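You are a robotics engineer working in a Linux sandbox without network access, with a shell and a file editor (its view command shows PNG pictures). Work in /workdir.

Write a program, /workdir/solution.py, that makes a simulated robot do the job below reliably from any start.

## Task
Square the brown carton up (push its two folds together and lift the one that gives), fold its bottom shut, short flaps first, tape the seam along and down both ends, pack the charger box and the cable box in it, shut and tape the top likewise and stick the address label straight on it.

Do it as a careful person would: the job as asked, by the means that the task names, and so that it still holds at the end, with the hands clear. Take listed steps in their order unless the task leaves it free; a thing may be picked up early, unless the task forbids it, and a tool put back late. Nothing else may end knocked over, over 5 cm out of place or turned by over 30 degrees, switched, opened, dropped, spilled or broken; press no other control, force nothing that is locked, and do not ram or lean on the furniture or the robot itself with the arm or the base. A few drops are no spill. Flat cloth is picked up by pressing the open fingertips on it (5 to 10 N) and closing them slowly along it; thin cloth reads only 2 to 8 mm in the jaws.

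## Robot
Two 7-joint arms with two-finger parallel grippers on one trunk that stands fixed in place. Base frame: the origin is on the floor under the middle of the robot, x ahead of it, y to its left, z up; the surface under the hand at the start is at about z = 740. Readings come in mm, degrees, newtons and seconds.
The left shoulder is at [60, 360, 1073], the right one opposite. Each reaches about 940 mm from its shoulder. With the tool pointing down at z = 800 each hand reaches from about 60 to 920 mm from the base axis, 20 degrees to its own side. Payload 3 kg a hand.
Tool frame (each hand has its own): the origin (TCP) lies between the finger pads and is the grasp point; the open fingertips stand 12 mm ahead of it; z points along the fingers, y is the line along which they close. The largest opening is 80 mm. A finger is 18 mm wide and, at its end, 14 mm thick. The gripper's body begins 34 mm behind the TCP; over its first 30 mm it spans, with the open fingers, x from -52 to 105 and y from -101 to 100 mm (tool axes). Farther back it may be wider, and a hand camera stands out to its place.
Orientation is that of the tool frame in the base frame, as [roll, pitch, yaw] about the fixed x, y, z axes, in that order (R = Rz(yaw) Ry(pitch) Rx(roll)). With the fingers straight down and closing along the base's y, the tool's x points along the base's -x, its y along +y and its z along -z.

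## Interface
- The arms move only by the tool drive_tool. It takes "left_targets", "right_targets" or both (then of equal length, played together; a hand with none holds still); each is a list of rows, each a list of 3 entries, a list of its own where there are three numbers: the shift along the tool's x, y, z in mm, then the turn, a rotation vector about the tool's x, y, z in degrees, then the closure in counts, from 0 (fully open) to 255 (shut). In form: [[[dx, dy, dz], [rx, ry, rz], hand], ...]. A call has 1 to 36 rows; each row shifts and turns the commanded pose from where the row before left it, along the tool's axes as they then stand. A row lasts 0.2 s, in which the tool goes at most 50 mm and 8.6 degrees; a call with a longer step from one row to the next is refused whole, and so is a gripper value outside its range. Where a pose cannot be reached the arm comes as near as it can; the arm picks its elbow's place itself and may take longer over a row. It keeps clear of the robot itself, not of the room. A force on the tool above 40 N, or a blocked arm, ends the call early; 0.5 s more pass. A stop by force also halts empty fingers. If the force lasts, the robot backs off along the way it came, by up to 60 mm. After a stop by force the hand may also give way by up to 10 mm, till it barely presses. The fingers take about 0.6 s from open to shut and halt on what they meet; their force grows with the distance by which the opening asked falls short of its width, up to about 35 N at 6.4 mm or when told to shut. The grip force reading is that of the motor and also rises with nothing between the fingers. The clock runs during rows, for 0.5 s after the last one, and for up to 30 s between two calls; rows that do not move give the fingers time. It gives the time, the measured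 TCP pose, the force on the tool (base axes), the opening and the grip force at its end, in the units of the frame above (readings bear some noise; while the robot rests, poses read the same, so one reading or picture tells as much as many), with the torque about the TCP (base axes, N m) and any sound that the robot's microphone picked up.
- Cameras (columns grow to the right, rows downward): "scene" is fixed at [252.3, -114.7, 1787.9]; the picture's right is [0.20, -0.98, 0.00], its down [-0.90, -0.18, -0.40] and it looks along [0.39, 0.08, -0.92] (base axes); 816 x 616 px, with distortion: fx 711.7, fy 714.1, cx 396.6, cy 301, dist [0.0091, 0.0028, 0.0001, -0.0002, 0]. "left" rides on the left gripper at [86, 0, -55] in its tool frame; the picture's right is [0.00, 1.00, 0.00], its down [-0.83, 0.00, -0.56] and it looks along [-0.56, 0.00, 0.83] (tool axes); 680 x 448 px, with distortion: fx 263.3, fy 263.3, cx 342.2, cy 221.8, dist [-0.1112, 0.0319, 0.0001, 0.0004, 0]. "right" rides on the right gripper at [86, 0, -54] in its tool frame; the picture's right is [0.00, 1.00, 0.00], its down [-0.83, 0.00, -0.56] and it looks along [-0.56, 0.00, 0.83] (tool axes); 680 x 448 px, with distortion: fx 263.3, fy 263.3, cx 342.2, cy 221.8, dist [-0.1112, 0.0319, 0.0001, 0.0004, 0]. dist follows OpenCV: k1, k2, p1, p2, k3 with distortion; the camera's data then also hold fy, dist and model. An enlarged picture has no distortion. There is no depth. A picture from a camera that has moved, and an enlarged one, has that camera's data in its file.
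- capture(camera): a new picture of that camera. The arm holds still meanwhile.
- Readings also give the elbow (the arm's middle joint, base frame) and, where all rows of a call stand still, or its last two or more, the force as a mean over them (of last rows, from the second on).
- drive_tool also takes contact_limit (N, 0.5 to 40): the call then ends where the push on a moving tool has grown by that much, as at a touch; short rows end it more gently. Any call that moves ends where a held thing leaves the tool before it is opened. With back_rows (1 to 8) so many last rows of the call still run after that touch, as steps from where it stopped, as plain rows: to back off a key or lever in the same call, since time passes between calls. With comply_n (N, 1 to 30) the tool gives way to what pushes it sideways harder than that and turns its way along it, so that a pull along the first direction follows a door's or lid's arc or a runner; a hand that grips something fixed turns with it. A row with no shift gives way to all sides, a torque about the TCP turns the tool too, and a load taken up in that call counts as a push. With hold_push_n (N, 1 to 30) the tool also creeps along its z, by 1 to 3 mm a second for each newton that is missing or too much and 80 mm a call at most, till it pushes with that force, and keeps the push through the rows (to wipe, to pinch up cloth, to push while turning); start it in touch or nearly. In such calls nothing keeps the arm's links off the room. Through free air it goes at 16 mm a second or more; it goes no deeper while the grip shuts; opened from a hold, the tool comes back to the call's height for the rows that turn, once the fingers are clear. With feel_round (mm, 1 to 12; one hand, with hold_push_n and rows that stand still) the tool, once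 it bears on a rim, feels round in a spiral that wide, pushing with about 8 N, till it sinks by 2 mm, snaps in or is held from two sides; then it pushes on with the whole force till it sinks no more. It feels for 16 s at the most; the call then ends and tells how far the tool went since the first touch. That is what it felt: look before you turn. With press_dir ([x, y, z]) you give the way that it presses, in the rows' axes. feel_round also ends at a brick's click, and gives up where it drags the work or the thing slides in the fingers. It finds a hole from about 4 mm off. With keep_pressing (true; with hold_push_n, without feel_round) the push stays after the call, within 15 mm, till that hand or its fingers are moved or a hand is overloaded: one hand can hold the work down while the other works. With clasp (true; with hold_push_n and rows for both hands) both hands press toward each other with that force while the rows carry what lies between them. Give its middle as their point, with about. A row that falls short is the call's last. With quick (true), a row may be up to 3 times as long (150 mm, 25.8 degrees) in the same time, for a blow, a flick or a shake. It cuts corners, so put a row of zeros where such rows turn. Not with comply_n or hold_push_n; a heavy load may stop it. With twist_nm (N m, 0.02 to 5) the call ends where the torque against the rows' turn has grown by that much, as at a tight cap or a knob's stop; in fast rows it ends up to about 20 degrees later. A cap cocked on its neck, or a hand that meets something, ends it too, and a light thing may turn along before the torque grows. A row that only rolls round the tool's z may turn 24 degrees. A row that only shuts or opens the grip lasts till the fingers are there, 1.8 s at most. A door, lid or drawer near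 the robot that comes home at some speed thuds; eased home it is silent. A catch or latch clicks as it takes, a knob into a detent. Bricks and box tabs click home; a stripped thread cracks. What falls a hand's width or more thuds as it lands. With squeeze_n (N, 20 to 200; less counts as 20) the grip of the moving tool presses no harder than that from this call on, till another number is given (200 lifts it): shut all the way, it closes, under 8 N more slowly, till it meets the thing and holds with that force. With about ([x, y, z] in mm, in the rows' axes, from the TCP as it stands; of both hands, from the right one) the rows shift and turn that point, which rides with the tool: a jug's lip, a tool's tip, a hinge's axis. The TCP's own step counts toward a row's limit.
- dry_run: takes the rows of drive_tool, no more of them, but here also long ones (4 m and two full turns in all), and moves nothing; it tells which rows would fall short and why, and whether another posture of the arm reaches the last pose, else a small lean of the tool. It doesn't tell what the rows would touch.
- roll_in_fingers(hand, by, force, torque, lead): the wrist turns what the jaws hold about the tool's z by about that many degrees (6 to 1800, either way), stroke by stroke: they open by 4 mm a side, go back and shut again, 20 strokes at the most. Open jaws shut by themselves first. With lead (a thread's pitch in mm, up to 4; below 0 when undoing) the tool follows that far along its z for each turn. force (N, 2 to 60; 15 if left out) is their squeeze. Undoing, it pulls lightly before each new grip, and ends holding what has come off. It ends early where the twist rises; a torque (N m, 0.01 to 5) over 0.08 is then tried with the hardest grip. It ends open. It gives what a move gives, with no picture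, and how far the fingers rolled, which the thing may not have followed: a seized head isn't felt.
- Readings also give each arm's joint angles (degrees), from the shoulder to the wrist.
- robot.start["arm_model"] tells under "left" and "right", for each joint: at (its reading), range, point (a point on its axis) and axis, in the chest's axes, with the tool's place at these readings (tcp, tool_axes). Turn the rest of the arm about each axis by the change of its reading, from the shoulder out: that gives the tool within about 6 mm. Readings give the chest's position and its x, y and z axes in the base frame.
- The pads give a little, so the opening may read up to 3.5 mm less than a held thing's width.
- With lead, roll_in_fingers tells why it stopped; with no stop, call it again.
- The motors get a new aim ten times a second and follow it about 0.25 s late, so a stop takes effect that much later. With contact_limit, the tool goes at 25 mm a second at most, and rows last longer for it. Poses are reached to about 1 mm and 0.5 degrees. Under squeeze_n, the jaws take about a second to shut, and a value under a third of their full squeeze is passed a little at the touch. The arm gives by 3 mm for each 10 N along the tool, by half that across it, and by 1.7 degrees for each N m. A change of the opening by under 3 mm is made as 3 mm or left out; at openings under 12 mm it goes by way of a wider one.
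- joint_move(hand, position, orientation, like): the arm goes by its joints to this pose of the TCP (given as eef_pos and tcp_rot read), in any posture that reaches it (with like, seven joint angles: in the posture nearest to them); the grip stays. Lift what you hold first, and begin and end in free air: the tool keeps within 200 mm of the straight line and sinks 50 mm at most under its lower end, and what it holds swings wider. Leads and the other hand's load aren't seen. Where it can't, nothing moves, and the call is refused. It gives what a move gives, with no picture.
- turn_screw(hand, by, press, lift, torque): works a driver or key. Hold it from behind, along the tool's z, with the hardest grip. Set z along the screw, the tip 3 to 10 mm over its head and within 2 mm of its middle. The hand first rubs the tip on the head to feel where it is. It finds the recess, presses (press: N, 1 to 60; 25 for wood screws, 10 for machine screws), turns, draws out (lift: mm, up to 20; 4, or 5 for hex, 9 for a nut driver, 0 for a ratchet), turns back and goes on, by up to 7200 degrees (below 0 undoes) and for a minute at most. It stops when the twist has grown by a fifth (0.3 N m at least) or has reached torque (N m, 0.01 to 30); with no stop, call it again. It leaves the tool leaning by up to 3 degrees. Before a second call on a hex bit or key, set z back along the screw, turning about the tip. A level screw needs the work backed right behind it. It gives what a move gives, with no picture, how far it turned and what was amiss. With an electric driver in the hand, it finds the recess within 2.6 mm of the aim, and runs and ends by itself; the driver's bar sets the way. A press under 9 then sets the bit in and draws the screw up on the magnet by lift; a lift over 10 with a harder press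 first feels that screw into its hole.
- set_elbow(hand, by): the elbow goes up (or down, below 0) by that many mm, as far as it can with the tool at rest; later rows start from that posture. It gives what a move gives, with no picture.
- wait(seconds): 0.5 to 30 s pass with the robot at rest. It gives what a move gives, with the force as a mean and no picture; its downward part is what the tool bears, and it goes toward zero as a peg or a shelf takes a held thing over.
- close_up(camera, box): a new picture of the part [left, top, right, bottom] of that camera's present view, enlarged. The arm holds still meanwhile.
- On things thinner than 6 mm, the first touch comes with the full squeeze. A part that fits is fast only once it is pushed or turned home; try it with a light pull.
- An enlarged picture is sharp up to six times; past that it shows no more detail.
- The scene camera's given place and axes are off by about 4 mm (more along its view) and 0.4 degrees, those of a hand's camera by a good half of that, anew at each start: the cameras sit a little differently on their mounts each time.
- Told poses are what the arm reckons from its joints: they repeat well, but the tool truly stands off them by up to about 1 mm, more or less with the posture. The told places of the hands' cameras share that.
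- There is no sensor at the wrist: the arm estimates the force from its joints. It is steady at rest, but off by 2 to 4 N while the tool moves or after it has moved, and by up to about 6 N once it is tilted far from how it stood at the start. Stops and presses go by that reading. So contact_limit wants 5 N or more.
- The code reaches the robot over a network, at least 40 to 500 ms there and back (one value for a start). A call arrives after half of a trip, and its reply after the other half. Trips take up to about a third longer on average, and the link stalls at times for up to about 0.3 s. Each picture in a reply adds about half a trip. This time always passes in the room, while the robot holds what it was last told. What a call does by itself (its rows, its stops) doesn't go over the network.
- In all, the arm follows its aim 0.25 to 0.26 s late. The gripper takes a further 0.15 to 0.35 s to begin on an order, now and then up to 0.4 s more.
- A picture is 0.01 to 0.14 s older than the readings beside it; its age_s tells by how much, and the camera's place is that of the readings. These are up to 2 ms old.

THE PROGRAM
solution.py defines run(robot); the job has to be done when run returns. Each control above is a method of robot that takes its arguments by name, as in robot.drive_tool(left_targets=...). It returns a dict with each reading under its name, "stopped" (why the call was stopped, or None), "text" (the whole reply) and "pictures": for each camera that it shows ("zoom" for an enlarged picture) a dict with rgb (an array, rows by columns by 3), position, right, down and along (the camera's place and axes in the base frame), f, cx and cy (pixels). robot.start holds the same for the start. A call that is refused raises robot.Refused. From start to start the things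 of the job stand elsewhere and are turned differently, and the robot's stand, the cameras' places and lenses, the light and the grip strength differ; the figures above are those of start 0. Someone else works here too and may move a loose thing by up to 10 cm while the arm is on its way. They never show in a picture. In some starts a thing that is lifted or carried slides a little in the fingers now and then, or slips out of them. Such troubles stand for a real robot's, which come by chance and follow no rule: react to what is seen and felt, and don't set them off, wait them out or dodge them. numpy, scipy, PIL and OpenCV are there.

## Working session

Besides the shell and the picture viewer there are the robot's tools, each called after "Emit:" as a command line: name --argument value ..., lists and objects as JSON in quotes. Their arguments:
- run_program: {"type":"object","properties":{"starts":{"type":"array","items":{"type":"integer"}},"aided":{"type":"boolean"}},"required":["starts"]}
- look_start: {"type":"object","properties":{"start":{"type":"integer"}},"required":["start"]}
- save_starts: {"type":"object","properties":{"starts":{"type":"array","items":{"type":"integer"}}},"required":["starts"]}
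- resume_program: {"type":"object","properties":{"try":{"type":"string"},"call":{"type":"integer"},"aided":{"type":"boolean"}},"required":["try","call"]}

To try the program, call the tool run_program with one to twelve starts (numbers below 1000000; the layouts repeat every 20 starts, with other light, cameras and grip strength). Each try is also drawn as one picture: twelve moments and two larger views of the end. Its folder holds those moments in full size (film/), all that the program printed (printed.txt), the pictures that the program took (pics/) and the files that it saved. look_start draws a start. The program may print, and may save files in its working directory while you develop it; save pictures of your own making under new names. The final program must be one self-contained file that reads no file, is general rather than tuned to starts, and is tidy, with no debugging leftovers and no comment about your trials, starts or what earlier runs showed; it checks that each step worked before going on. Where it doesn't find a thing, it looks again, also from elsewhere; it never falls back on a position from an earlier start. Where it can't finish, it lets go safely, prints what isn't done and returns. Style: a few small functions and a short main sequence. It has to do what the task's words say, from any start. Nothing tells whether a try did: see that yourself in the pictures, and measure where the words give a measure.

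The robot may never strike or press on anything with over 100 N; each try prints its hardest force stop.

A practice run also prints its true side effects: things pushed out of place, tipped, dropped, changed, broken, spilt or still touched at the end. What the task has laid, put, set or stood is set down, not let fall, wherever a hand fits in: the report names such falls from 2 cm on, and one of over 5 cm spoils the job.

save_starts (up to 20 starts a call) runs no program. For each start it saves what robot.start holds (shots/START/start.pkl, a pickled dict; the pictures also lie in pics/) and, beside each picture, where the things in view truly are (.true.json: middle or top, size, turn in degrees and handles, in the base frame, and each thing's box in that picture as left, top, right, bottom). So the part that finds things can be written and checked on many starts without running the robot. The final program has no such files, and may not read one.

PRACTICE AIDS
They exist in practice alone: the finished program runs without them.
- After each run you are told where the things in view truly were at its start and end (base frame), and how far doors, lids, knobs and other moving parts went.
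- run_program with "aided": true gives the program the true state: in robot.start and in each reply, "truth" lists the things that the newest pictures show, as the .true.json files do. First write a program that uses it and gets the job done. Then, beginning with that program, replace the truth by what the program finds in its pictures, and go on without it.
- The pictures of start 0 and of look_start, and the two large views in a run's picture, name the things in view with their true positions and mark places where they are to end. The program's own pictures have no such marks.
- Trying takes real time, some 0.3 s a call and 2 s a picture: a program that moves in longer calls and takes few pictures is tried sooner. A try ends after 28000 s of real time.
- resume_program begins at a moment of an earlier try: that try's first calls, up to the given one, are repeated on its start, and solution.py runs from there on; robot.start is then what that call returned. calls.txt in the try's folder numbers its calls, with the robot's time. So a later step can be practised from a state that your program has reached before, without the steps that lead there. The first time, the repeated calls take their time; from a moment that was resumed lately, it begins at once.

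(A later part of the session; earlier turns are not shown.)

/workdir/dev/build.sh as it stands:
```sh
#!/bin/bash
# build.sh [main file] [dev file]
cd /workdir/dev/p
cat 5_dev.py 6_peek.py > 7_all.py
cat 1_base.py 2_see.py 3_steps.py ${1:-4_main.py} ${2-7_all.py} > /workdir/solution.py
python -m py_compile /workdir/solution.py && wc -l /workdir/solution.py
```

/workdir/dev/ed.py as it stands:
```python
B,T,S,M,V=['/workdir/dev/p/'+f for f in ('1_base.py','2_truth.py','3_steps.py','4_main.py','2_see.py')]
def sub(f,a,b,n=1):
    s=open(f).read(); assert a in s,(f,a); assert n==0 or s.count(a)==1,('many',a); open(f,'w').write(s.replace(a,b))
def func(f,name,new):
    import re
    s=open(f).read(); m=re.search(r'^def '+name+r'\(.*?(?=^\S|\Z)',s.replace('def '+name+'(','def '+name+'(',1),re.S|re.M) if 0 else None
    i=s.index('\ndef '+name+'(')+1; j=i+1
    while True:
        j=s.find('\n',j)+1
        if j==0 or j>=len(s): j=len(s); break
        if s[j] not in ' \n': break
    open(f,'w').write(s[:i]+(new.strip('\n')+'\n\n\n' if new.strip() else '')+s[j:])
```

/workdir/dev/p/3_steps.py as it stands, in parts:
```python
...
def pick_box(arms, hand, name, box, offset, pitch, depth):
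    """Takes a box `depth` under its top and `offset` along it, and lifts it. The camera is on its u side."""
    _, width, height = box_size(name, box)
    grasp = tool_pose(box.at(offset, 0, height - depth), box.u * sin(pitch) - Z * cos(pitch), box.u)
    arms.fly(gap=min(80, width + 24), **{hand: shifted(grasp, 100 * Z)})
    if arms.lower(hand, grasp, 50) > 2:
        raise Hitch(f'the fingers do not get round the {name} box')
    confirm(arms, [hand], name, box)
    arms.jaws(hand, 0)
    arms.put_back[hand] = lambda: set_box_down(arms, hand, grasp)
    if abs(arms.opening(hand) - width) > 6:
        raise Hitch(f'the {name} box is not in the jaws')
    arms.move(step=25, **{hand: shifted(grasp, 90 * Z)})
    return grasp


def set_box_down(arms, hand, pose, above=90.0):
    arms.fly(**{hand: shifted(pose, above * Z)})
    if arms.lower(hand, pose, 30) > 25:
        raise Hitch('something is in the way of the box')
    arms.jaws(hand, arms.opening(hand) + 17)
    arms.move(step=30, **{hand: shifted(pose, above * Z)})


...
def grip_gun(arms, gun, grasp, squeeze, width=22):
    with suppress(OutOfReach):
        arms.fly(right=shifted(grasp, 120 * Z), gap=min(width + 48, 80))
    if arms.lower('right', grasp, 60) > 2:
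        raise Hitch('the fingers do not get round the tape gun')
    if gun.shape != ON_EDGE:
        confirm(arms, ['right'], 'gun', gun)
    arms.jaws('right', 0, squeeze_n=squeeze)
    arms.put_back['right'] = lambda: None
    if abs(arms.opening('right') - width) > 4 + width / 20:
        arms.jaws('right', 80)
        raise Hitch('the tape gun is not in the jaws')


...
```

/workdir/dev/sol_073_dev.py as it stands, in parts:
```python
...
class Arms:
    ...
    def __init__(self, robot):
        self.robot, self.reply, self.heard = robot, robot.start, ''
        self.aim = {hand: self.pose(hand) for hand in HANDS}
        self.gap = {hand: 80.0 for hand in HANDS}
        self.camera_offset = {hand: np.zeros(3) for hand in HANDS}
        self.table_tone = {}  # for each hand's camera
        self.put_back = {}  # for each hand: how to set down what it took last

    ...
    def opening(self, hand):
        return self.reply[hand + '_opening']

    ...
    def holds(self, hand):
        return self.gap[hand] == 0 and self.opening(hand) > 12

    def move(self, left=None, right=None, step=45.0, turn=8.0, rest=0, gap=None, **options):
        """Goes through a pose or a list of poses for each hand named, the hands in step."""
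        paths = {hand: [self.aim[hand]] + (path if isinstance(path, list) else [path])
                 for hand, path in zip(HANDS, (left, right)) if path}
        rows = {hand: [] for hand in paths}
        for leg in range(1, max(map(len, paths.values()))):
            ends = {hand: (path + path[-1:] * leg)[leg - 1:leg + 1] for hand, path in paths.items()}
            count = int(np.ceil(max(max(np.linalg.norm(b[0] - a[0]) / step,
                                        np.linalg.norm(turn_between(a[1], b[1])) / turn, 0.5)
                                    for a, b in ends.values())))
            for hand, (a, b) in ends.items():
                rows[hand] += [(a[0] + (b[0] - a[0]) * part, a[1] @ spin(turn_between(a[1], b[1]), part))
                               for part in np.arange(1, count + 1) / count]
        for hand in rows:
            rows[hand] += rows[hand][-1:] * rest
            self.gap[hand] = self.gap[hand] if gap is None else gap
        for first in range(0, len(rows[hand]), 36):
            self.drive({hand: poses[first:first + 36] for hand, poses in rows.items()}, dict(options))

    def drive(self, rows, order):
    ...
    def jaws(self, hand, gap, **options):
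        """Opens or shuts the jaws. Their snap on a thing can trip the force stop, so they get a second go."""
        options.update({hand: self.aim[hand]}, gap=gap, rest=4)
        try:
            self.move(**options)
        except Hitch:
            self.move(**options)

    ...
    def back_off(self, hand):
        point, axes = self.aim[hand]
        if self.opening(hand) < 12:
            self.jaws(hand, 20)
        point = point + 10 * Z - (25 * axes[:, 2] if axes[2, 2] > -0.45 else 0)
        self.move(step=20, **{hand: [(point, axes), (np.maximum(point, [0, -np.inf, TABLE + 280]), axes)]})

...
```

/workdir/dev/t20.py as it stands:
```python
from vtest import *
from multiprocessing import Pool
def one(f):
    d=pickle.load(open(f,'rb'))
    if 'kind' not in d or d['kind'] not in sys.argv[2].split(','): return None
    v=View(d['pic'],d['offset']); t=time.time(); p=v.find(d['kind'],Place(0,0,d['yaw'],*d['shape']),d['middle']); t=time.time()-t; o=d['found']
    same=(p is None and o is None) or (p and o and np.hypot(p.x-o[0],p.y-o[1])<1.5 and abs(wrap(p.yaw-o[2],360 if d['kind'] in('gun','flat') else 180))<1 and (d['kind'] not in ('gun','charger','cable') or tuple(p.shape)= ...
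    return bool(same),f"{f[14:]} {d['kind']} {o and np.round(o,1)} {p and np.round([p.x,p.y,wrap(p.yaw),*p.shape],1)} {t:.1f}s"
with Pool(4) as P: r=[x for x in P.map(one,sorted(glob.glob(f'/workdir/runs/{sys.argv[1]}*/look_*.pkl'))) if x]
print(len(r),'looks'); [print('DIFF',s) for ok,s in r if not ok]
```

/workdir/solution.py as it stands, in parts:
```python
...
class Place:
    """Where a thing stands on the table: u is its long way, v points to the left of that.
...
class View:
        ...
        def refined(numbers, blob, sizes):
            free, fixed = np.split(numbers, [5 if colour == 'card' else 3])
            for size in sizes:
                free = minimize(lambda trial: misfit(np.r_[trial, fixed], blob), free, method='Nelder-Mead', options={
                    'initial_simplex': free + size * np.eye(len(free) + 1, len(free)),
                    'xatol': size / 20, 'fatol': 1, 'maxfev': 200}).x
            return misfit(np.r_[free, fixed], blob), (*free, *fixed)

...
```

```bash
cd /workdir/dev; sed -n 168,215p /workdir/runs/074_start416/log.txt | cut -c1-250; echo; for r in /workdir/runs/07[34]*; do echo -n "${r:14} "; grep "lay_tape:123[35]" $r/log.txt | sed -E 's/.* (R\[[^]]*\]) (F\[[^]]*\]) (T\[[^]]*\]) (o[0-9.]+ g[0-9]+) q\[[^]]*\](.*)/\4\5/' | tr '\n' '|' | cut -c1-200; echo; done
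```

```text
#161 t363 lay_tape:1217 L[470,-24,927] F[-4,0,22] T[-0.1,0.1,-0.0] o0.0 g35 q[-5,17,40,132,79,40,-135] R[743,-69,1056] F[7,-2,-4] T[-0.3,-1.0,0.4] o25.8 g30 q[-10,36,24,96,92,66,84] heard: rip, rip
#162 t368 lay_tape:1220 L[470,-24,927] F[-4,0,22] T[-0.1,0.1,0.0] o0.0 g34 q[-5,17,40,132,79,40,-135] R[652,-52,1130] F[2,-2,-3] T[0.1,0.2,0.5] o21.9 g26 q[-12,15,28,115,100,67,50]
#163 t370 lay_tape:1222 L[470,-24,927] F[-4,0,22] T[-0.0,0.1,0.0] o0.0 g35 q[-5,17,40,132,79,40,-135] R[651,-52,1122] F[3,-2,-4] T[0.1,0.4,0.6] o21.9 g27 q[-12,16,28,115,100,67,50]
#164 t371 bear_down:617 R[651,-52,1118] F[3,-2,-1] T[0.1,0.3,0.6] o21.9 g27 q[-12,16,27,115,100,67,49]
#165 t372 bear_down:617 R[651,-52,1115] F[3,0,0] T[0.1,0.3,0.5] o21.9 g27 q[-12,16,27,115,100,67,49]
#166 t373 bear_down:617 R[652,-52,1115] F[3,-1,5] T[0.2,0.4,0.6] o21.9 g26 q[-12,16,27,115,100,67,49] heard: rip
#167 t374 bear_down:617 R[652,-52,1115] F[3,-1,8] T[0.2,0.4,0.6] o21.9 g26 q[-12,17,27,115,100,67,49]
  bear right -> 10.84
#168 t376 lay_tape:1226 L[471,-23,927] F[-2,-1,19] T[-0.1,0.1,-0.0] o0.0 g35 q[-5,17,40,132,79,40,-135] R[612,-45,1115] F[4,-1,8] T[0.4,0.4,0.6] o21.9 g26 q[-12,11,28,122,104,68,47] heard: rip
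#169 t380 lay_tape:1227 L[524,29,928] F[-1,-1,8] T[0.1,0.1,-0.0] o0.0 g35 q[-9,19,35,128,69,46,-132] R[613,-45,1115] F[4,-2,9] T[0.2,0.6,0.7] o21.9 g27 q[-12,11,28,122,104,68,47]
#170 t381 bear_down:617 L[525,29,928] F[-2,0,15] T[-0.2,0.1,0.1] o0.0 g35 q[-9,19,35,127,69,46,-132]
  bear left -> 2.24
  bear right -> 0.0
#171 t385 lay_tape:1229 L[525,29,928] F[-2,1,15] T[-0.2,0.0,0.1] o0.0 g35 q[-9,19,35,127,70,46,-132] R[472,-23,1115] F[4,-2,9] T[0.3,0.4,0.6] o21.9 g27 q[-8,-12,31,146,117,73,44] heard: rip, rip, rip
#172 t390 lay_tape:1230 L[525,29,928] F[-2,-2,13] T[-0.2,0.1,-0.0] o0.0 g34 q[-9,19,35,127,70,46,-132] R[291,6,1057] F[2,-1,2] T[-0.2,-0.3,0.7] o21.9 g27 q[4,-37,47,171,146,75,-16]
#173 t393 lay_tape:1231 L[564,-36,927] F[-1,0,10] T[0.1,0.0,-0.2] o0.0 g35 q[-2,29,35,115,64,41,-124] R[291,6,1057] F[2,-2,2] T[-0.2,-0.3,0.7] o21.9 g26 q[4,-37,47,171,146,75,-16]
#174 t394 bear_down:617 L[564,-37,927] F[-1,0,18] T[0.1,0.1,-0.1] o0.0 g35 q[-2,29,35,115,64,41,-125]
#175 t395 bear_down:617 L[565,-36,927] F[-3,-1,23] T[0.2,-0.1,-0.0] o0.0 g35 q[-2,29,35,115,64,41,-125]
  bear left -> 5.07
#176 t398 lay_tape:1232 L[565,-36,927] F[-3,-1,22] T[0.1,0.1,-0.1] o0.0 g35 q[-3,29,35,115,64,41,-125] R[258,11,1019] F[3,-2,-4] T[0.2,0.4,0.4] o21.9 g27 q[14,-28,42,174,152,74,-27]
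#177 t401 lay_tape:1233 L[565,-36,926] F[-1,-2,20] T[0.3,0.1,-0.1] o0.0 g34 q[-2,29,35,115,64,41,-125] R[272,10,988] F[-3,-1,-4] T[0.2,1.4,0.6] o25.1 g29 q[6,-17,44,172,148,78,-46] heard: rip, rip
#178 t404 lay_tape:1234 L[565,-36,926] F[-2,-1,21] T[0.3,0.1,-0.0] o0.0 g35 q[-2,29,35,115,64,41,-125] R[332,0,1032] F[2,-2,-4] T[0.2,0.4,0.5] o24.7 g27 q[5,-19,34,166,136,75,-7] heard: snap
#179 t407 lay_tape:1235 L[567,-38,927] F[1,-1,3] T[0.2,0.0,-0.3] o0.0 g35 q[-3,29,35,115,65,40,-125] R[466,-289,1014] F[3,-4,6] T[0.1,0.2,0.6] o25.8 g4 q[-21,3,0,148,80,97,12] heard: thud stopped in row 13 (right hand): the force on the tool passed i
HITCH ['shut_and_tape:1252', 'lay_tape:1235', 'roll:1205'] stopped in row 13 (right hand): the force on the tool passed its limit at 49 N (the readings are from after the stop); the commanded pose is now the measured one
#181 t411 back_off:278 R[461,-311,1022] F[2,-2,-3] T[-0.1,0.3,0.4] o23.2 g24 q[-23,2,-2,148,77,99,14]
#182 t414 lower_gun:1078 R[544,-522,910] F[3,-2,-5] T[-0.2,0.8,0.6] o22.2 g27 q[-30,43,-3,89,34,112,-40]
#183 t417 lower_gun:1079 R[499,-426,771] F[-1,0,1] T[-0.0,0.2,0.3] o22.0 g26 q[5,22,-10,146,18,12,-22]
#184 t420 return_gun:1087 R[574,-543,770] F[-1,2,3] T[-0.4,0.0,0.2] o21.9 g26 q[-5,32,-12,126,18,22,-26]
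#185 t422 return_gun:1088 R[574,-542,769] F[-1,0,0] T[-0.2,-0.0,0.1] o70.1 g0 q[-5,32,-12,126,18,22,-26]
#186 t424 return_gun:1089 R[574,-541,919] F[0,0,0] T[-0.3,-0.1,0.2] o70.1 g0 q[1,13,-20,128,6,40,-17]
?187 confirm return_gun gun -1995 2931 ratio -0.68
#188 t426 withdraw:271 R[428,-377,1120] F[0,0,-1] T[-0.1,-0.1,0.2] o70.1 g0 q[7,-35,-8,144,-6,70,3]
#190 t430 back_off:276 L[566,-36,927] F[-1,-2,1] T[0.1,0.0,-0.2] o19.9 g0 q[-3,29,35,115,64,40,-125]
#191 t432 back_off:278 L[566,-36,1019] F[-1,-2,-2] T[0.0,0.2,-0.2] o19.9 g0 q[-4,19,36,115,62,47,-115]
#192 t435 withdraw:271 L[429,331,1120] F[2,0,0] T[0.1,0.1,0.0] o19.9 g0 q[-28,-39,27,143,17,72,-11]
#194 t438 look:1411 R[520,-280,1264] F[-2,0,-1] T[-0.1,-0.0,0.2] o70.1 g0 q[2,-16,7,108,2,88,8]
@195 t438 r gun 696,-537,-6,0 iou 0.92
#196 t444 look:1411 R[644,-537,1072] F[-1,0,-1] T[-0.2,-0.0,0.3] o70.1 g0 q[-10,9,-8,108,3,60,-19]
@197 t444 r gun 695,-539,-6,0 iou 0.94
#198 t449 grip_gun:1041 R[604,-546,887] F[-1,-1,0] T[-0.2,0.0,0.1] o70.1 g0 q[-11,20,-8,122,5,38,-16]
#199 t450 grip_gun:1042 R[604,-546,828] F[-1,0,-1] T[-0.1,-0.3,0.3] o70.1 g0 q[-12,27,-7,122,6,32,-17]
#200 t454 grip_gun:1042 R[604,-547,768] F[-1,0,1] T[-0.1,-0.0,0.2] o70.1 g0 q[-13,35,-6,120,8,26,-18]
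  lower right -> 0.0
?201 confirm slide_gun gun 17110 8422 ratio 2.03
#202 t458 grip_gun:1046 R[604,-547,767] F[-1,-1,0] T[-0.2,0.2,0.3] o21.9 g28 q[-13,35,-6,120,8,26,-18]
#203 t461 slide_gun:1103 R[455,-426,768] F[-1,1,0] T[-0.6,-0.3,0.1] o22.0 g27 q[-4,19,-4,154,7,7,-14]
#204 t463 slide_gun:1104 R[455,-426,769] F[0,0,0] T[-0.0,0.1,0.1] o69.5 g0 q[-4,19,-4,154,7,8,-14]
#205 t464 slide_gun:1105 R[455,-426,917] F[-1,0,-1] T[-0.1,-0.0,0.2] o69.5 g0 q[-1,-9,-9,156,-3,34,-8]

073_start408 
073_start410 
073_start411 
073_start412 
073_start413 
073_start414 
073_start415 
073_start416 
073_start417 
073_start418 
073_start419 
073_start420 
074_start416 o25.1 g29 heard: rip, rip|o25.8 g4 heard: thud stopped in row 13 (right hand): the force on the tool passed its limit at 49 N (the readings are from after the stop); the commanded pose is now the meas

074_start421 o25.7 g30 heard: rip|o21.9 g30|o24.6 g30 heard: rip, rip, snap, rip|o21.9 g30|

074_start422 o25.4 g30 heard: rip|o22.0 g26|o25.7 g29 heard: rip, snap, rip|o22.0 g25|

074_start423 o24.2 g36 heard: rip, rip|o22.0 g29|o25.1 g30 heard: rip, snap, rip|o22.0 g26|

074_start424 o24.5 g36 heard: rip, rip|o21.9 g28|o25.4 g30 heard: rip, snap, rip|o21.9 g27|

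074_start425 o25.3 g27 heard: rip|o21.9 g24|o26.2 g30 heard: rip, snap, rip|o21.9 g25|

074_start426 o24.4 g31 heard: rip, rip|o21.8 g31|o26.1 g31 heard: rip, snap, rip|o21.8 g31|

074_start427 o26.4 g27 heard: rip|o22.1 g27|o26.2 g27 heard: rip, snap, rip|o22.1 g27|

074_start429 o26.8 g22 heard: rip|o22.0 g23 heard: snap|o26.8 g22 heard: rip, snap, rip|o22.0 g23|

074_start431 o26.0 g34 heard: rip|o21.9 g27|o26.0 g34 heard: rip, snap, rip|o21.9 g30|

074_start434 
074_start437 o25.8 g32 heard: rip|o21.8 g32|o26.0 g32 heard: rip, snap, rip|o21.8 g32|
```

```bash
cd /workdir/dev; python - <<'E'
from ed import *
sub(B,"""        self.put_back = {}  # for each hand: how to set down what it took last""",
"""        self.put_back = {}  # for each hand that has taken a thing: how to set it down again""")
sub(B,"""        return self.gap[hand] == 0 and self.opening(hand) > 12""","""        return hand in self.put_back and self.opening(hand) > 12""")
sub(B,"""            self.gap[hand] = self.gap[hand] if gap is None else gap
""","""            self.gap[hand] = self.gap[hand] if gap is None else gap
            if gap:
                self.put_back.pop(hand, None)
""")
sub(B,"""        if self.opening(hand) < 12:
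            self.jaws(hand, 20)
""","""        if self.gap[hand] == 0 and not self.holds(hand):
            self.jaws(hand, min(self.opening(hand) + 20, 80))
""")
sub(S,"""    arms.jaws(hand, 0)
    arms.put_back[hand] = lambda: set_box_down(arms, hand, grasp)
""","""    arms.put_back[hand] = lambda: set_box_down(arms, hand, grasp)
    arms.jaws(hand, 0)
""")
sub(S,"""    arms.jaws('right', 0, squeeze_n=squeeze)
    arms.put_back['right'] = lambda: None
""","""    arms.put_back['right'] = lambda: None
    arms.jaws('right', 0, squeeze_n=squeeze)
""")
E
grep -n "put_back\|holds" p/[1-5]*.py; cat p/5_dev.py | sed -n 1,90p; head -c 1500 /workdir/runs/074_start437/calls.txt; ls /workdir/runs/074_start437/pics | head -8;  ls /workdir/runs/074_start437/pics | wc -l
```

```text
p/1_base.py:98:    `shape` holds angles: a tube's corner, an open carton's long and short flaps, or how far
p/1_base.py:144:HOLD = -55.0  # where along the seam the left hand holds the flaps down
p/1_base.py:159:        self.put_back = {}  # for each hand that has taken a thing: how to set it down again
p/1_base.py:172:    def holds(self, hand):
p/1_base.py:173:        return hand in self.put_back and self.opening(hand) > 12
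p/1_base.py:192:                self.put_back.pop(hand, None)
p/1_base.py:277:        if self.gap[hand] == 0 and not self.holds(hand):
p/1_base.py:283:        if self.holds(hand):
p/1_base.py:284:            self.put_back[hand]()
p/1_base.py:288:        if self.holds(hand):
p/3_steps.py:39:    arms.put_back[hand] = lambda: set_box_down(arms, hand, grasp)
p/3_steps.py:156:    """The poses of a hand that holds a thing from above, shifts it to the goal and turns it there.
p/3_steps.py:233:    The clasp goes from `start` to above `end`. `outline` holds the carton's corners as seen
p/3_steps.py:442:    arms.put_back['right'] = lambda: None
p/3_steps.py:459:    arms.put_back['right'] = lambda: lower_gun(arms, seen)
p/3_steps.py:636:    """Shuts the long flaps and tapes them while the left hand holds them down, then looks at the tape."""


# ---- DEV
import pickle, sys, traceback
LOG = open('log.txt', 'w')
def log(*a): print(*a, file=LOG, flush=True)
def num(arms): return arms.robot._n - 1 + BASE
TRUTH = {}
def track(arms, r):
    for t in r.get('truth') or []:
        if isinstance(t, dict) and t.get('name') in ('charger box', 'cable box', 'red tape gun', 'address label', 'brown carton') and 'centre' in t:
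            p = np.array(t['centre']); old = TRUTH.get(t['name'])
            if old is None or np.linalg.norm(p - old[0]) > (3 if 'carton' in t['name'] else 12) or abs(wrap(t.get('yaw', 0) - old[1])) > (2 if 'carton' in t['name'] else 8):
                log('   truth', t['name'], p.round().tolist(), t.get('yaw'), {k: v for k, v in t.items() if k in ('tilt',)} or ''); TRUTH[t['name']] = p, t.get('yaw', 0)
def snap(arms, hand, close=False):
    r = arms.robot.capture(camera=hand); picture = r['pictures'][hand]; track(arms, r)
    arms.shot = dict(pic=picture, offset=arms.pose(hand)[1] @ arms.camera_offset[hand], truth=r.get('truth'), tone=arms.table_tone[hand] if close else None)
    if not close: pickle.dump(arms.shot, open(f'look_{num(arms):03d}.pkl', 'wb'))
    view = View(picture, arms.shot['offset'], arms.shot['tone']); arms.table_tone[hand] = view.tone; view.shot = arms.shot
    return view
def confirm(arms, hands, kind, place, middle=0.0):
    views = [snap(arms, hand, close=True) for hand in hands]
    nearby = [place.moved(far * heading(way)) for far in (30, 60, 90) for way in range(0, 360, 30)]
    here, *elsewhere = (sum(view.support(kind, spot, middle) for view in views) for spot in [place] + nearby)
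    who = [f.name for f in traceback.extract_stack() if f.name not in ('close_in', 'confirm', 'grip_gun')][-1]
    pickle.dump(dict(shots=[v.shot for v in views], kind=kind, place=(place.x, place.y, place.yaw, *place.shape), middle=middle, who=who), open(f'conf_{num(arms):03d}.pkl', 'wb'))
    log(f'?{num(arms)} confirm {who} {kind} {here} {max(elsewhere)} ratio {here / max(1, *elsewhere):.2f}')
    if here <= (0.9 if KINDS[kind][0] == 'card' else 0.7) * max(0, *elsewhere):
        raise Hitch(f'the "{kind}" thing is no longer where it was')
LIMIT = 0.7
def _match(self, kind, place, middle=0.0):
    drawn = self.draw(place, outline(kind, place, middle)) > 127
    return max(((drawn & (blob > 0)).sum() / (drawn | (blob > 0)).sum() for blob in self.blobs(KINDS[kind][0])), default=0)
def look(arms, hand, kind, guess, middle=0.0, farther=0.0, side=0):
    _, up, distance, slant = KINDS[kind]
    with suppress(OutOfReach):
        arms.fly(**{hand: view_pose(hand, guess.at(up=up + middle), distance + farther, slant, side)})
    v = snap(arms, hand); p = v.find(kind, guess, middle) or (v.gun_on_edge() if kind == 'gun' else None); n = num(arms)
    pickle.dump(dict(arms.shot, kind=kind, shape=guess.shape, yaw=guess.yaw, middle=middle, found=p and (p.x, p.y, p.yaw, *p.shape)), open(f'look_{n:03d}.pkl', 'wb'))
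    log(f"@{n} t{arms.reply['clock']:.0f} {hand[0]} {kind}", 'NONE' if not p else ','.join(f'{a:.0f}' for a in (p.x, p.y, wrap(p.yaw), *p.shape)) + f' iou {_match(v, kind, p, middle):.2f}')
    return p
def logged(f, name):
    def g(*a, **k):
        r = f(*a, **k); log(' ', name, *[x for x in a if isinstance(x, str)], '->', np.round(r, 2) if isinstance(r, float) else r); return r
    return g
View.has_inside = logged(View.has_inside, 'inside')
tape_gaps, raise_gun, bear_down, Arms.lower = logged(tape_gaps, 'gaps'), logged(raise_gun, 'sag'), logged(bear_down, 'bear'), logged(Arms.lower, 'lower')
_cal = calibrate
def calibrate(arms, hand, flat):
    _cal(arms, hand, flat); log('  cal', hand, arms.camera_offset[hand].round(1))
_withdraw = Arms.withdraw
def withdraw(self):
    e = sys.exc_info()[1]
    log('HITCH', [f'{s.name}:{s.lineno}' for s in traceback.extract_tb(e.__traceback__)][1:4] if e else '', e); _withdraw(self)
Arms.withdraw = withdraw
_drive = Arms.drive
def drive(self, rows, order):
    try:
        return _drive(self, rows, order)
    finally:
        f = [s for s in traceback.extract_stack() if s.name not in ('drive', 'move', 'both', 'fly', 'jaws', 'home', 'roll', 'g', 'lower', 'hold', 'close_in')][-1]
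        r = self.reply
        print(f"#{num(self)} t{r['clock']:.0f} {f.name}:{f.lineno}", *[f"{h[0].upper()}{np.round(r[h + '_eef_pos']).astype(int).tolist()} F{np.round(r[h + '_force']).astype(int).tolist()} T{np.round(r[h + '_torque'], 1).tolist()} o{r[h + '_opening']:.1f} g{r[h + '_grip_force']:.0f} q{np.round(r[h + '_joint angles']).astype(int).tolist()}".replace(', ', ',') for h in (HANDS if f.name == 'lay_tape' else rows)],
              *[l for l in r['text'].split('\n') if l.startswith(('heard', 'stopped')) or 'short by' in l], file=LOG, flush=True)
        track(self, r)
Arms.drive = drive
BASE, STATE, STOP = 0, None, 99
def run(robot):
    arms, first, seen = Arms(robot), 0, {}
    if STATE:
        import base64
        first, seen, aim, arms.gap, arms.camera_offset, extra = pickle.loads(base64.b64decode(STATE))
        seen = {k: Place(*v) for k, v in seen.items()}; arms.aim.update(aim)
        arms.table_tone = extra.get('tone') or {h: snap(arms, h).tone for h in HANDS}
        if extra.get('withdraw'): _withdraw(arms)
    track(arms, robot.start)
    for i, (name, step, *details) in list(enumerate(JOB))[first:STOP + 1]:
        pickle.dump((i, {k: (p.x, p.y, p.yaw, *p.shape) for k, p in seen.items()}, arms.aim, arms.gap, arms.camera_offset, {'tone': arms.table_tone}), open(f'state_{num(arms):03d}.pkl', 'wb'))
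        log(f'== {i} {name} @{num(arms)}')
        if i == STOP: break
        if not attempt(arms, step, seen, *details):
            log('GAVE UP', name); print('GAVE UP', name); return
    log('DONE'); print('DONE')
1 1.8 s drive_tool
2 2.1 s capture
3 2.7 s capture
4 12.3 s drive_tool
5 14.5 s drive_tool
6 14.9 s capture
7 18.3 s drive_tool
8 18.6 s capture
9 24.4 s drive_tool
10 24.7 s capture
11 27.9 s drive_tool
12 29.6 s drive_tool
13 31.5 s drive_tool
14 32.9 s drive_tool
15 34.4 s drive_tool
16 35.8 s drive_tool
17 38.1 s drive_tool
18 39.6 s drive_tool
19 41.4 s wait
20 42.7 s drive_tool
21 43.8 s drive_tool
22 46.0 s drive_tool
23 48.5 s drive_tool
24 50.7 s drive_tool
25 52.6 s drive_tool
26 52.9 s capture
27 55.2 s drive_tool
28 55.6 s capture
29 60.6 s drive_tool
30 60.9 s capture
31 65.3 s drive_tool
32 66.7 s drive_tool
33 69.6 s drive_tool
34 69.9 s capture
35 72.5 s drive_tool
36 74.1 s drive_tool
37 77.2 s drive_tool
38 78.7 s drive_tool
39 80.7 s drive_tool
40 83.0 s drive_tool
41 84.4 s drive_tool
42 85.5 s drive_tool
43 86.9 s drive_tool
44 87.3 s capture
45 90.2 s drive_tool
46 92.0 s drive_tool
47 92.4 s capture
48 94.5 s drive_tool
49 94.9 s capture
50 99.8 s drive_tool
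51 100.1 s capture
52 103.3 s drive_tool
53 104.9 s drive_tool
54 106.8 s drive_tool
55 108.2 s drive_tool
56 109.7 s drive_tool
57 112.0 s drive_tool
58 113.4 s drive_tool
59 115.3 s wait
60 116.5 s drive_tool
61 117.6 s drive_tool
62 119.7 s drive_tool
63 122.0 s drive_tool
64 124.4 s drive_tool
65 126.3 s drive_tool
66 126.6 s capture
67 129.0 s drive_tool
68 129.4 s capture
69 134.4 s drive_tool
70 134.8 s capture
71 137.6 s drive_tool
72 139.1 s drive_tool
73 142.0 s drive_tool
74 142.3 s captu000_left.json
000_left.png
000_right.json
000_right.png
000_scene.json
000_scene.png
002_left.json
002_left.png
242
```

```bash
cd /workdir/dev; ./build.sh 4_main.py ""; python - <<'E'
import re
s=open('/workdir/solution.py').read()
print(max(map(len,s.split('\n'))), [l for l in s.split('\n') if len(l)>120], re.findall(r'\n{4,}.*',s))
import ast
t=ast.parse(s); names={n.id for n in ast.walk(t) if isinstance(n,ast.Name) and isinstance(n.ctx,ast.Load)}|{n.attr for n in ast.walk(t) if isinstance(n,ast.Attribute)}
print('unused',[n.name for n in ast.walk(t) if isinstance(n,ast.FunctionDef) and n.name not in names],[n.id for n in ast.walk(t) if isinstance(n,ast.Name) and isinstance(n.ctx,ast.Store) and n.id not in names])
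E
cat mock.py | head -40; python -m pyflakes /workdir/solution.py 2>&1 | head
```

```text
1377 /workdir/solution.py
124 ["            fits += [(*refined(starts[i], blob, (20, 6)), blob) for i in {0, *np.argsort(costs)[:6 if kind == 'gun' else 1]}", '    places = [place] + [Place(goal.x, goal.y, place.yaw + part) for part in np.linspace(0, turn, 2 + int(abs(turn) / 8))]'] ['\n\n\n\n\n# ---------------------------------------------------------------- the job']
unused ['run', '__init__', '__init__', '__init__'] ['_', '_', '_', '_', '_', '_', '_', '_', '_', '_', '_']
"""offline reach check: python mock.py layout..."""
import sys,re,json,glob,inspect; sys.path.insert(0,'/workdir/dev')
import numpy as np, aik, warnings; warnings.simplefilter('ignore')
np.set_printoptions(precision=0,suppress=True,linewidth=200)
src=''.join(open('/workdir/dev/p/'+f).read() for f in ('1_base.py','2_see.py','3_steps.py','4_main.py'))
G={}; exec(compile(src,'sol','exec'),G); Rot=G['Rotation']; Place=G['Place']
import os; M0=float(os.environ.get('M0',12)); F0=float(os.environ.get('F0',10))
def true_place(T,k):
    if k=='flat': t=T['brown carton']; p=np.array(t['centre'][:2])+70*G['heading'](t['yaw'])[:2]; return Place(*p,t['yaw'])
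    t=T[{'gun':'red tape gun','label':'address label'}.get(k,k+' box')]; return Place(*t['centre'][:2],t['yaw']+(0 if k=='gun' else 90),*([] if k=='label' else [0]))
G['true_place']=true_place
GUN={2:(757,-575,15),3:(680,-640,-10),6:(680,-550,10),7:(700,-520,5),9:(690,-480,15),10:(600,-520,25),13:(600,-500,15),14:(700,-470,25),15:(720,-440,-12),16:(640,-530,0),18:(716,-436,-3)}
HAND=np.array([[x,y,z] for x in(-19,19) for y in(-101,-50,0,50,101) for z in(-41,-64,-87,-110)]+[[-52,y,z] for y in(-16,16) for z in(-46,-83)]+[[95,y,-49] for y in(-13,13)]+[[107,y,-68] for y in(-13,13)])
class R:
    Refused=KeyError
    def __init__(s,n):
        s.P={'left':(np.array([500.,250,1050]),G['DOWN']),'right':(np.array([550.,-250,1020]),G['DOWN'])}; s.q={h:np.array([5,-10,7,135,3,55,10.]) for h in s.P}; s.t=0; s.log={}; s.open={'left':80,'right':80}
        T={}
        for f in glob.glob(f'/workdir/shots/{n}/pics/*.true.json'):
            for v in json.load(open(f)).values():
                if isinstance(v,list): T.update({t['name'].replace('brown carton ',''):t for t in v if isinstance(t,dict)})
        if 'red tape gun' not in T: T['red tape gun']=dict(centre=GUN[n][:2],yaw=GUN[n][2])
        if 'brown carton' not in T: t=T['inside']; T['brown carton']=dict(centre=np.array(t.get('centre',t.get('top')))-44*G['heading'](t['yaw']-90),yaw=t['yaw'])
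        s.seen={'carton' if k=='flat' else k:G['true_place'](T,k) for k in ('flat','gun','label','charger','cable')}
        s.start=s.rep()
    def rep(s):
        r=dict(clock=s.t,stopped=None,text='')
        st=[f.function for f in inspect.stack(0)]
        for h,(p,M) in s.P.items():
            r[h+'_eef_pos']=p; r[h+'_tcp_rot']=Rot.from_matrix(M).as_euler('xyz',degrees=True); r[h+'_joint angles']=s.q[h]; r[h+'_force']=[0,0,0]; r[h+'_grip_force']=22; r[h+'_torque']=[0,0,0]
            r[h+'_opening']=50 if 'pick_box' in st else 3 if 'swing' in st else 22
        return r
    def joint_move(s,hand,position,orientation,like): s.q[hand]=np.array(like,float); return s.rep()
    def wait(s,seconds): s.t+=seconds; return s.rep()
    def drive_tool(s,**k):
        st=[f for f in inspect.stack(0) if f.filename=='sol' and f.function not in('drive','move','both','fly','jaws','attempt','run','home','roll','locate','lower','hold')]
        key=(st[-1].function if st else 'run',st[0].lineno if st else 0)
        for h in s.P:
            rows=k.get(h+'_targets',[]); assert len(rows)<=36
            for i,(d,w,g) in enumerate(rows):
python3.13: No module named pyflakes
```

```bash
cd /workdir/dev; python - <<'E'
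from ed import *
sub(V,"""            fits += [(*refined(starts[i], blob, (20, 6)), blob) for i in {0, *np.argsort(costs)[:6 if kind == 'gun' else 1]}
                     if costs[i] < 1]""","""            likely = {0, *np.argsort(costs)[:6 if kind == 'gun' else 1]}
            fits += [(*refined(starts[i], blob, (20, 6)), blob) for i in likely if costs[i] < 1]""")
sub(S,"""    places = [place] + [Place(goal.x, goal.y, place.yaw + part) for part in np.linspace(0, turn, 2 + int(abs(turn) / 8))]""",
"""    parts = np.linspace(0, turn, 2 + int(abs(turn) / 8))
    places = [place] + [Place(goal.x, goal.y, place.yaw + part) for part in parts]""")
s=open(S).read().rstrip('\n')+'\n'; open(S,'w').write(s)
E
./build.sh 4_main.py ""; grep -c '' /workdir/solution.py; python -c "
import re;s=open('/workdir/solution.py').read();print(re.findall(r'\n{4,}.*',s))"; python t20.py 074_start421 charger,cable,gun,flat,open | tail -5; cp /workdir/solution.py /workdir/dev/final_075.py; cp -r p p_bak_075
```

```text
1376 /workdir/solution.py
1376
[]
49 looks
```

Emit:
run_program --starts '[440,441,442,443,444,445,446,447,448,449,450,451]' --aided false

```text
start 440: the program ran to its end; ended at 1024 s after 425 calls; force stops 0; side effects: none; picture: runs/075_start440/film.png
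truly, at the start (base frame, mm): charger box middle [569.0, 279.0, 758.0], turned 1.0 degrees; brown carton inside top [663.0, 0.0, 813.0], turned -174.0 degrees; cable box middle [619.0, 157.0, 753.0], turned -54.0 degrees; address label middle [745.0, 169.0, 815.0], turned -89.0 degrees; brown carton front top flap middle [676.0, -130.0, 742.0], turned to 0.0 degrees (shut 90.0, open 0.0); brown carton back top flap middle [537.0, -145.0, 751.0], turned to 0.0 degrees (shut 90.0, open 0.0); brown carton left top flap middle [706.0, -123.0, 748.0], turned to 0.0 degrees (shut 90.0, open 0.0); red tape gun middle [570.0, -416.0, 769.0], turned 28.0 degrees; brown carton right top flap middle [507.0, -144.0, 744.0], turned to -0.0 degrees (shut 90.0, open 0.0); brown carton left wall middle [698.0, -41.0, 748.0], turned to 2.0 degrees (shut 90.0, open 0.0); brown carton back wall middle [528.0, -59.0, 751.0], turned to 178.0 degrees (shut 90.0, open 0.0); brown carton right wall middle [498.0, -62.0, 744.0], turned to 2.0 degrees (shut 90.0, open 0.0); leaflet middle [925.0, -284.0, 873.0], turned -84.0 degrees; brown carton left bottom flap middle [689.0, 41.0, 748.0], turned to 0.0 degrees (shut 90.0, open 0.0); brown carton front bottom flap middle [659.0, 41.0, 742.0], turned to 0.0 degrees (shut 90.0, open 0.0); brown carton back bottom flap middle [520.0, 27.0, 751.0], turned to 0.0 degrees (shut 90.0, open 0.0)
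truly, at the end (base frame, mm): brown carton middle [494.0, -59.0, 792.0], turned -5.0 degrees; address label middle [502.0, -109.0, 845.0], turned -94.0 degrees; brown carton back top flap middle [489.0, -167.0, 843.0], turned to 90.2 degrees (shut 90.0, open 0.0); brown carton back wall middle [486.0, -202.0, 792.0], turned to 91.8 degrees (shut 90.0, open 0.0); brown carton left top flap middle [424.0, -124.0, 839.0], turned to 89.9 degrees (shut 90.0, open 0.0); brown carton right top flap middle [556.0, -137.0, 839.0], turned to 89.9 degrees (shut 90.0, open 0.0); red tape gun middle [585.0, -400.0, 769.0], turned 30.0 degrees; brown carton front top flap middle [491.0, -94.0, 843.0], turned to 90.3 degrees (shut 90.0, open 0.0); brown carton left wall middle [389.0, -122.0, 792.0], turned to 88.2 degrees (shut 90.0, open 0.0); brown carton right wall middle [592.0, -139.0, 792.0], turned to 88.2 degrees (shut 90.0, open 0.0)
truly, parts that move: brown carton front top flap turns from 90 (shut) to 0 (open) degrees: 0 at the start, -56.7 to 90.4 on the way, 90.3 at the end; brown carton back top flap turns from 90 (shut) to 0 (open) degrees: 0 at the start, -54.6 to 90.4 on the way, 90.2 at the end; brown carton left top flap turns from 90 (shut) to 0 (open) degrees: 0 at the start, -24.9 to 152.4 on the way, 89.9 at the end; brown carton right top flap turns from 90 (shut) to 0 (open) degrees: -0 at the start, -24.8 to 150.1 on the way, 89.9 at the end; brown carton left wall turns from 90 (shut) to 0 (open) degrees: 2 at the start, 2 to 135 on the way, 88.2 at the end; brown carton back wall turns from 90 (shut) to 0 (open) degrees: 178 at the start, 45 to 178 on the way, 91.8 at the end; brown carton right wall turns from 90 (shut) to 0 (open) degrees: 2 at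 the start, 2 to 135 on the way, 88.2 at the end; brown carton left bottom flap turns from 90 (shut) to 0 (open) degrees: 0 at the start, 0 to 154.2 on the way, 89.7 at the end
The carton is packed, taped and labelled.

start 441: the program ran to its end; ended at 982 s after 425 calls; force stops 0; side effects: none; picture: runs/075_start441/film.png
truly, at the start (base frame, mm): brown carton middle [629.0, -121.0, 742.0], turned -107.0 degrees; charger box middle [653.0, 101.0, 758.0], turned -41.0 degrees; brown carton inside top [586.0, -108.0, 813.0], turned -107.0 degrees; cable box middle [710.0, 241.0, 753.0], turned -124.0 degrees; address label middle [876.0, 153.0, 815.0], turned -79.0 degrees; brown carton back bottom flap middle [506.0, -230.0, 751.0], turned to 0.0 degrees (shut 90.0, open 0.0); brown carton right bottom flap middle [501.0, -260.0, 744.0], turned to -0.0 degrees (shut 90.0, open 0.0); brown carton back wall middle [588.0, -254.0, 751.0], turned to 178.0 degrees (shut 90.0, open 0.0); brown carton right wall middle [580.0, -284.0, 744.0], turned to 2.0 degrees (shut 90.0, open 0.0); brown carton back top flap middle [671.0, -279.0, 751.0], turned to 0.0 degrees (shut 90.0, open 0.0); brown carton front bottom flap middle [546.0, -96.0, 742.0], turned to 0.0 degrees (shut 90.0, open 0.0); brown carton right top flap middle [659.0, -307.0, 744.0], turned to -0.0 degrees (shut 90.0, open 0.0); brown carton left bottom flap middle [558.0, -68.0, 748.0], turned to 0.0 degrees (shut 90.0, open 0.0); brown carton left wall middle [637.0, -92.0, 748.0], turned to 2.0 degrees (shut 90.0, open 0.0); brown carton front top flap middle [711.0, -145.0, 742.0], turned to 0.0 degrees (shut 90.0, open 0.0); brown carton left top flap middle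 [716.0, -115.0, 748.0], turned to 0.0 degrees (shut 90.0, open 0.0)
truly, at the end (base frame, mm): brown carton middle [498.0, -55.0, 792.0], turned -4.0 degrees; address label middle [503.0, -108.0, 845.0], turned -94.0 degrees; brown carton back top flap middle [491.0, -163.0, 843.0], turned to 90.3 degrees (shut 90.0, open 0.0); brown carton back wall middle [489.0, -198.0, 792.0], turned to 90.9 degrees (shut 90.0, open 0.0); brown carton left top flap middle [427.0, -121.0, 838.0], turned to 91.2 degrees (shut 90.0, open 0.0); brown carton right top flap middle [559.0, -132.0, 839.0], turned to 90.1 degrees (shut 90.0, open 0.0); brown carton front top flap middle [495.0, -90.0, 843.0], turned to 90.4 degrees (shut 90.0, open 0.0); brown carton left wall middle [392.0, -119.0, 792.0], turned to 89.1 degrees (shut 90.0, open 0.0); brown carton right wall middle [595.0, -134.0, 792.0], turned to 89.1 degrees (shut 90.0, open 0.0); red tape gun middle [658.0, -480.0, 769.0], turned 9.0 degrees
truly, parts that move: brown carton back bottom flap turns from 90 (shut) to 0 (open) degrees: 0 at the start, -60.5 to 90.8 on the way, 90 at the end; brown carton right bottom flap turns from 90 (shut) to 0 (open) degrees: -0 at the start, -0 to 156.8 on the way, 89.7 at the end; brown carton back wall turns from 90 (shut) to 0 (open) degrees: 178 at the start, 45 to 178 on the way, 90.9 at the end; brown carton right wall turns from 90 (shut) to 0 (open) degrees: 2 at the start, 2 to 135 on the way, 89.1 at the end; brown carton back top flap turns from 90 (shut) to 0 (open) degrees: 0 at the start, -54 to 90.6 on the way, 90.3 at the end; brown carton front bottom flap turns from 90 (shut) to 0 (open) degrees: 0 at the start, -60.1 to 90.6 on the way, 90 at the end; brown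 carton right top flap turns from 90 (shut) to 0 (open) degrees: -0 at the start, -24.8 to 148.5 on the way, 90.1 at the end; brown carton left bottom flap turns from 90 (shut) to 0 (open) degrees: 0 at the start, 0 to 155.5 on the way, 89.7 at the end
The carton is packed, taped and labelled.

start 442: the program ran to its end; ended at 1060 s after 472 calls; force stops 0; side effects: none; picture: runs/075_start442/film.png
truly, at the start (base frame, mm): brown carton middle [507.0, -219.0, 742.0], turned -149.0 degrees; charger box middle [693.0, -116.0, 758.0], turned -159.0 degrees; brown carton inside top [484.0, -181.0, 813.0], turned -149.0 degrees; cable box middle [649.0, 62.0, 753.0], turned 147.0 degrees; address label middle [775.0, 77.0, 815.0], turned -97.0 degrees; brown carton left top flap middle [576.0, -274.0, 748.0], turned to 0.0 degrees (shut 90.0, open 0.0); brown carton front top flap middle [552.0, -293.0, 742.0], turned to 0.0 degrees (shut 90.0, open 0.0); brown carton left bottom flap middle [490.0, -133.0, 748.0], turned to 0.0 degrees (shut 90.0, open 0.0); brown carton front bottom flap middle [462.0, -146.0, 742.0], turned to 0.0 degrees (shut 90.0, open 0.0); brown carton back top flap middle [432.0, -366.0, 751.0], turned to 0.0 degrees (shut 90.0, open 0.0); brown carton left wall middle [533.0, -204.0, 748.0], turned to 2.0 degrees (shut 90.0, open 0.0); brown carton right top flap middle [405.0, -378.0, 744.0], turned to -0.0 degrees (shut 90.0, open 0.0); brown carton back wall middle [388.0, -292.0, 751.0], turned to 178.0 degrees (shut 90.0, open 0.0); leaflet middle [882.0, -258.0, 873.0], turned -99.0 degrees; brown carton right wall middle [362.0, -308.0, 744.0], turned to 2.0 degrees (shut 90.0, open 0.0); red tape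 gun middle [667.0, -616.0, 769.0], turned 21.0 degrees
truly, at the end (base frame, mm): brown carton middle [494.0, -58.0, 792.0], turned -4.0 degrees; address label middle [505.0, -110.0, 845.0], turned -94.0 degrees; brown carton back top flap middle [490.0, -166.0, 843.0], turned to 90.2 degrees (shut 90.0, open 0.0); brown carton back wall middle [487.0, -202.0, 792.0], turned to 91.5 degrees (shut 90.0, open 0.0); brown carton left top flap middle [425.0, -124.0, 839.0], turned to 90.0 degrees (shut 90.0, open 0.0); brown carton right top flap middle [556.0, -136.0, 839.0], turned to 90.0 degrees (shut 90.0, open 0.0); brown carton front top flap middle [492.0, -94.0, 843.0], turned to 90.3 degrees (shut 90.0, open 0.0); brown carton left wall middle [389.0, -123.0, 792.0], turned to 88.5 degrees (shut 90.0, open 0.0); brown carton right wall middle [592.0, -137.0, 792.0], turned to 88.5 degrees (shut 90.0, open 0.0)
truly, parts that move: brown carton left top flap turns from 90 (shut) to 0 (open) degrees: 0 at the start, -24.6 to 155.2 on the way, 90 at the end; brown carton front top flap turns from 90 (shut) to 0 (open) degrees: 0 at the start, -58.2 to 90.4 on the way, 90.3 at the end; brown carton left bottom flap turns from 90 (shut) to 0 (open) degrees: 0 at the start, 0 to 152.3 on the way, 89.7 at the end; brown carton front bottom flap turns from 90 (shut) to 0 (open) degrees: 0 at the start, -62.3 to 90.6 on the way, 90 at the end; brown carton back top flap turns from 90 (shut) to 0 (open) degrees: 0 at the start, -53.1 to 90.5 on the way, 90.2 at the end; brown carton left wall turns from 90 (shut) to 0 (open) degrees: 2 at the start, 2 to 135 on the way, 88.5 at the end; brown carton right top flap turns from 90 (shut) to 0 (open) degrees: -0 at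 the start, -25 to 151.4 on the way, 90 at the end; brown carton back wall turns from 90 (shut) to 0 (open) degrees: 178 at the start, 45 to 178 on the way, 91.5 at the end
pack_box: the fingers do not get round the charger box
The carton is packed, taped and labelled.

start 443: the program ran to its end; ended at 1303 s after 506 calls; force stops 0; side effects: none; picture: runs/075_start443/film.png
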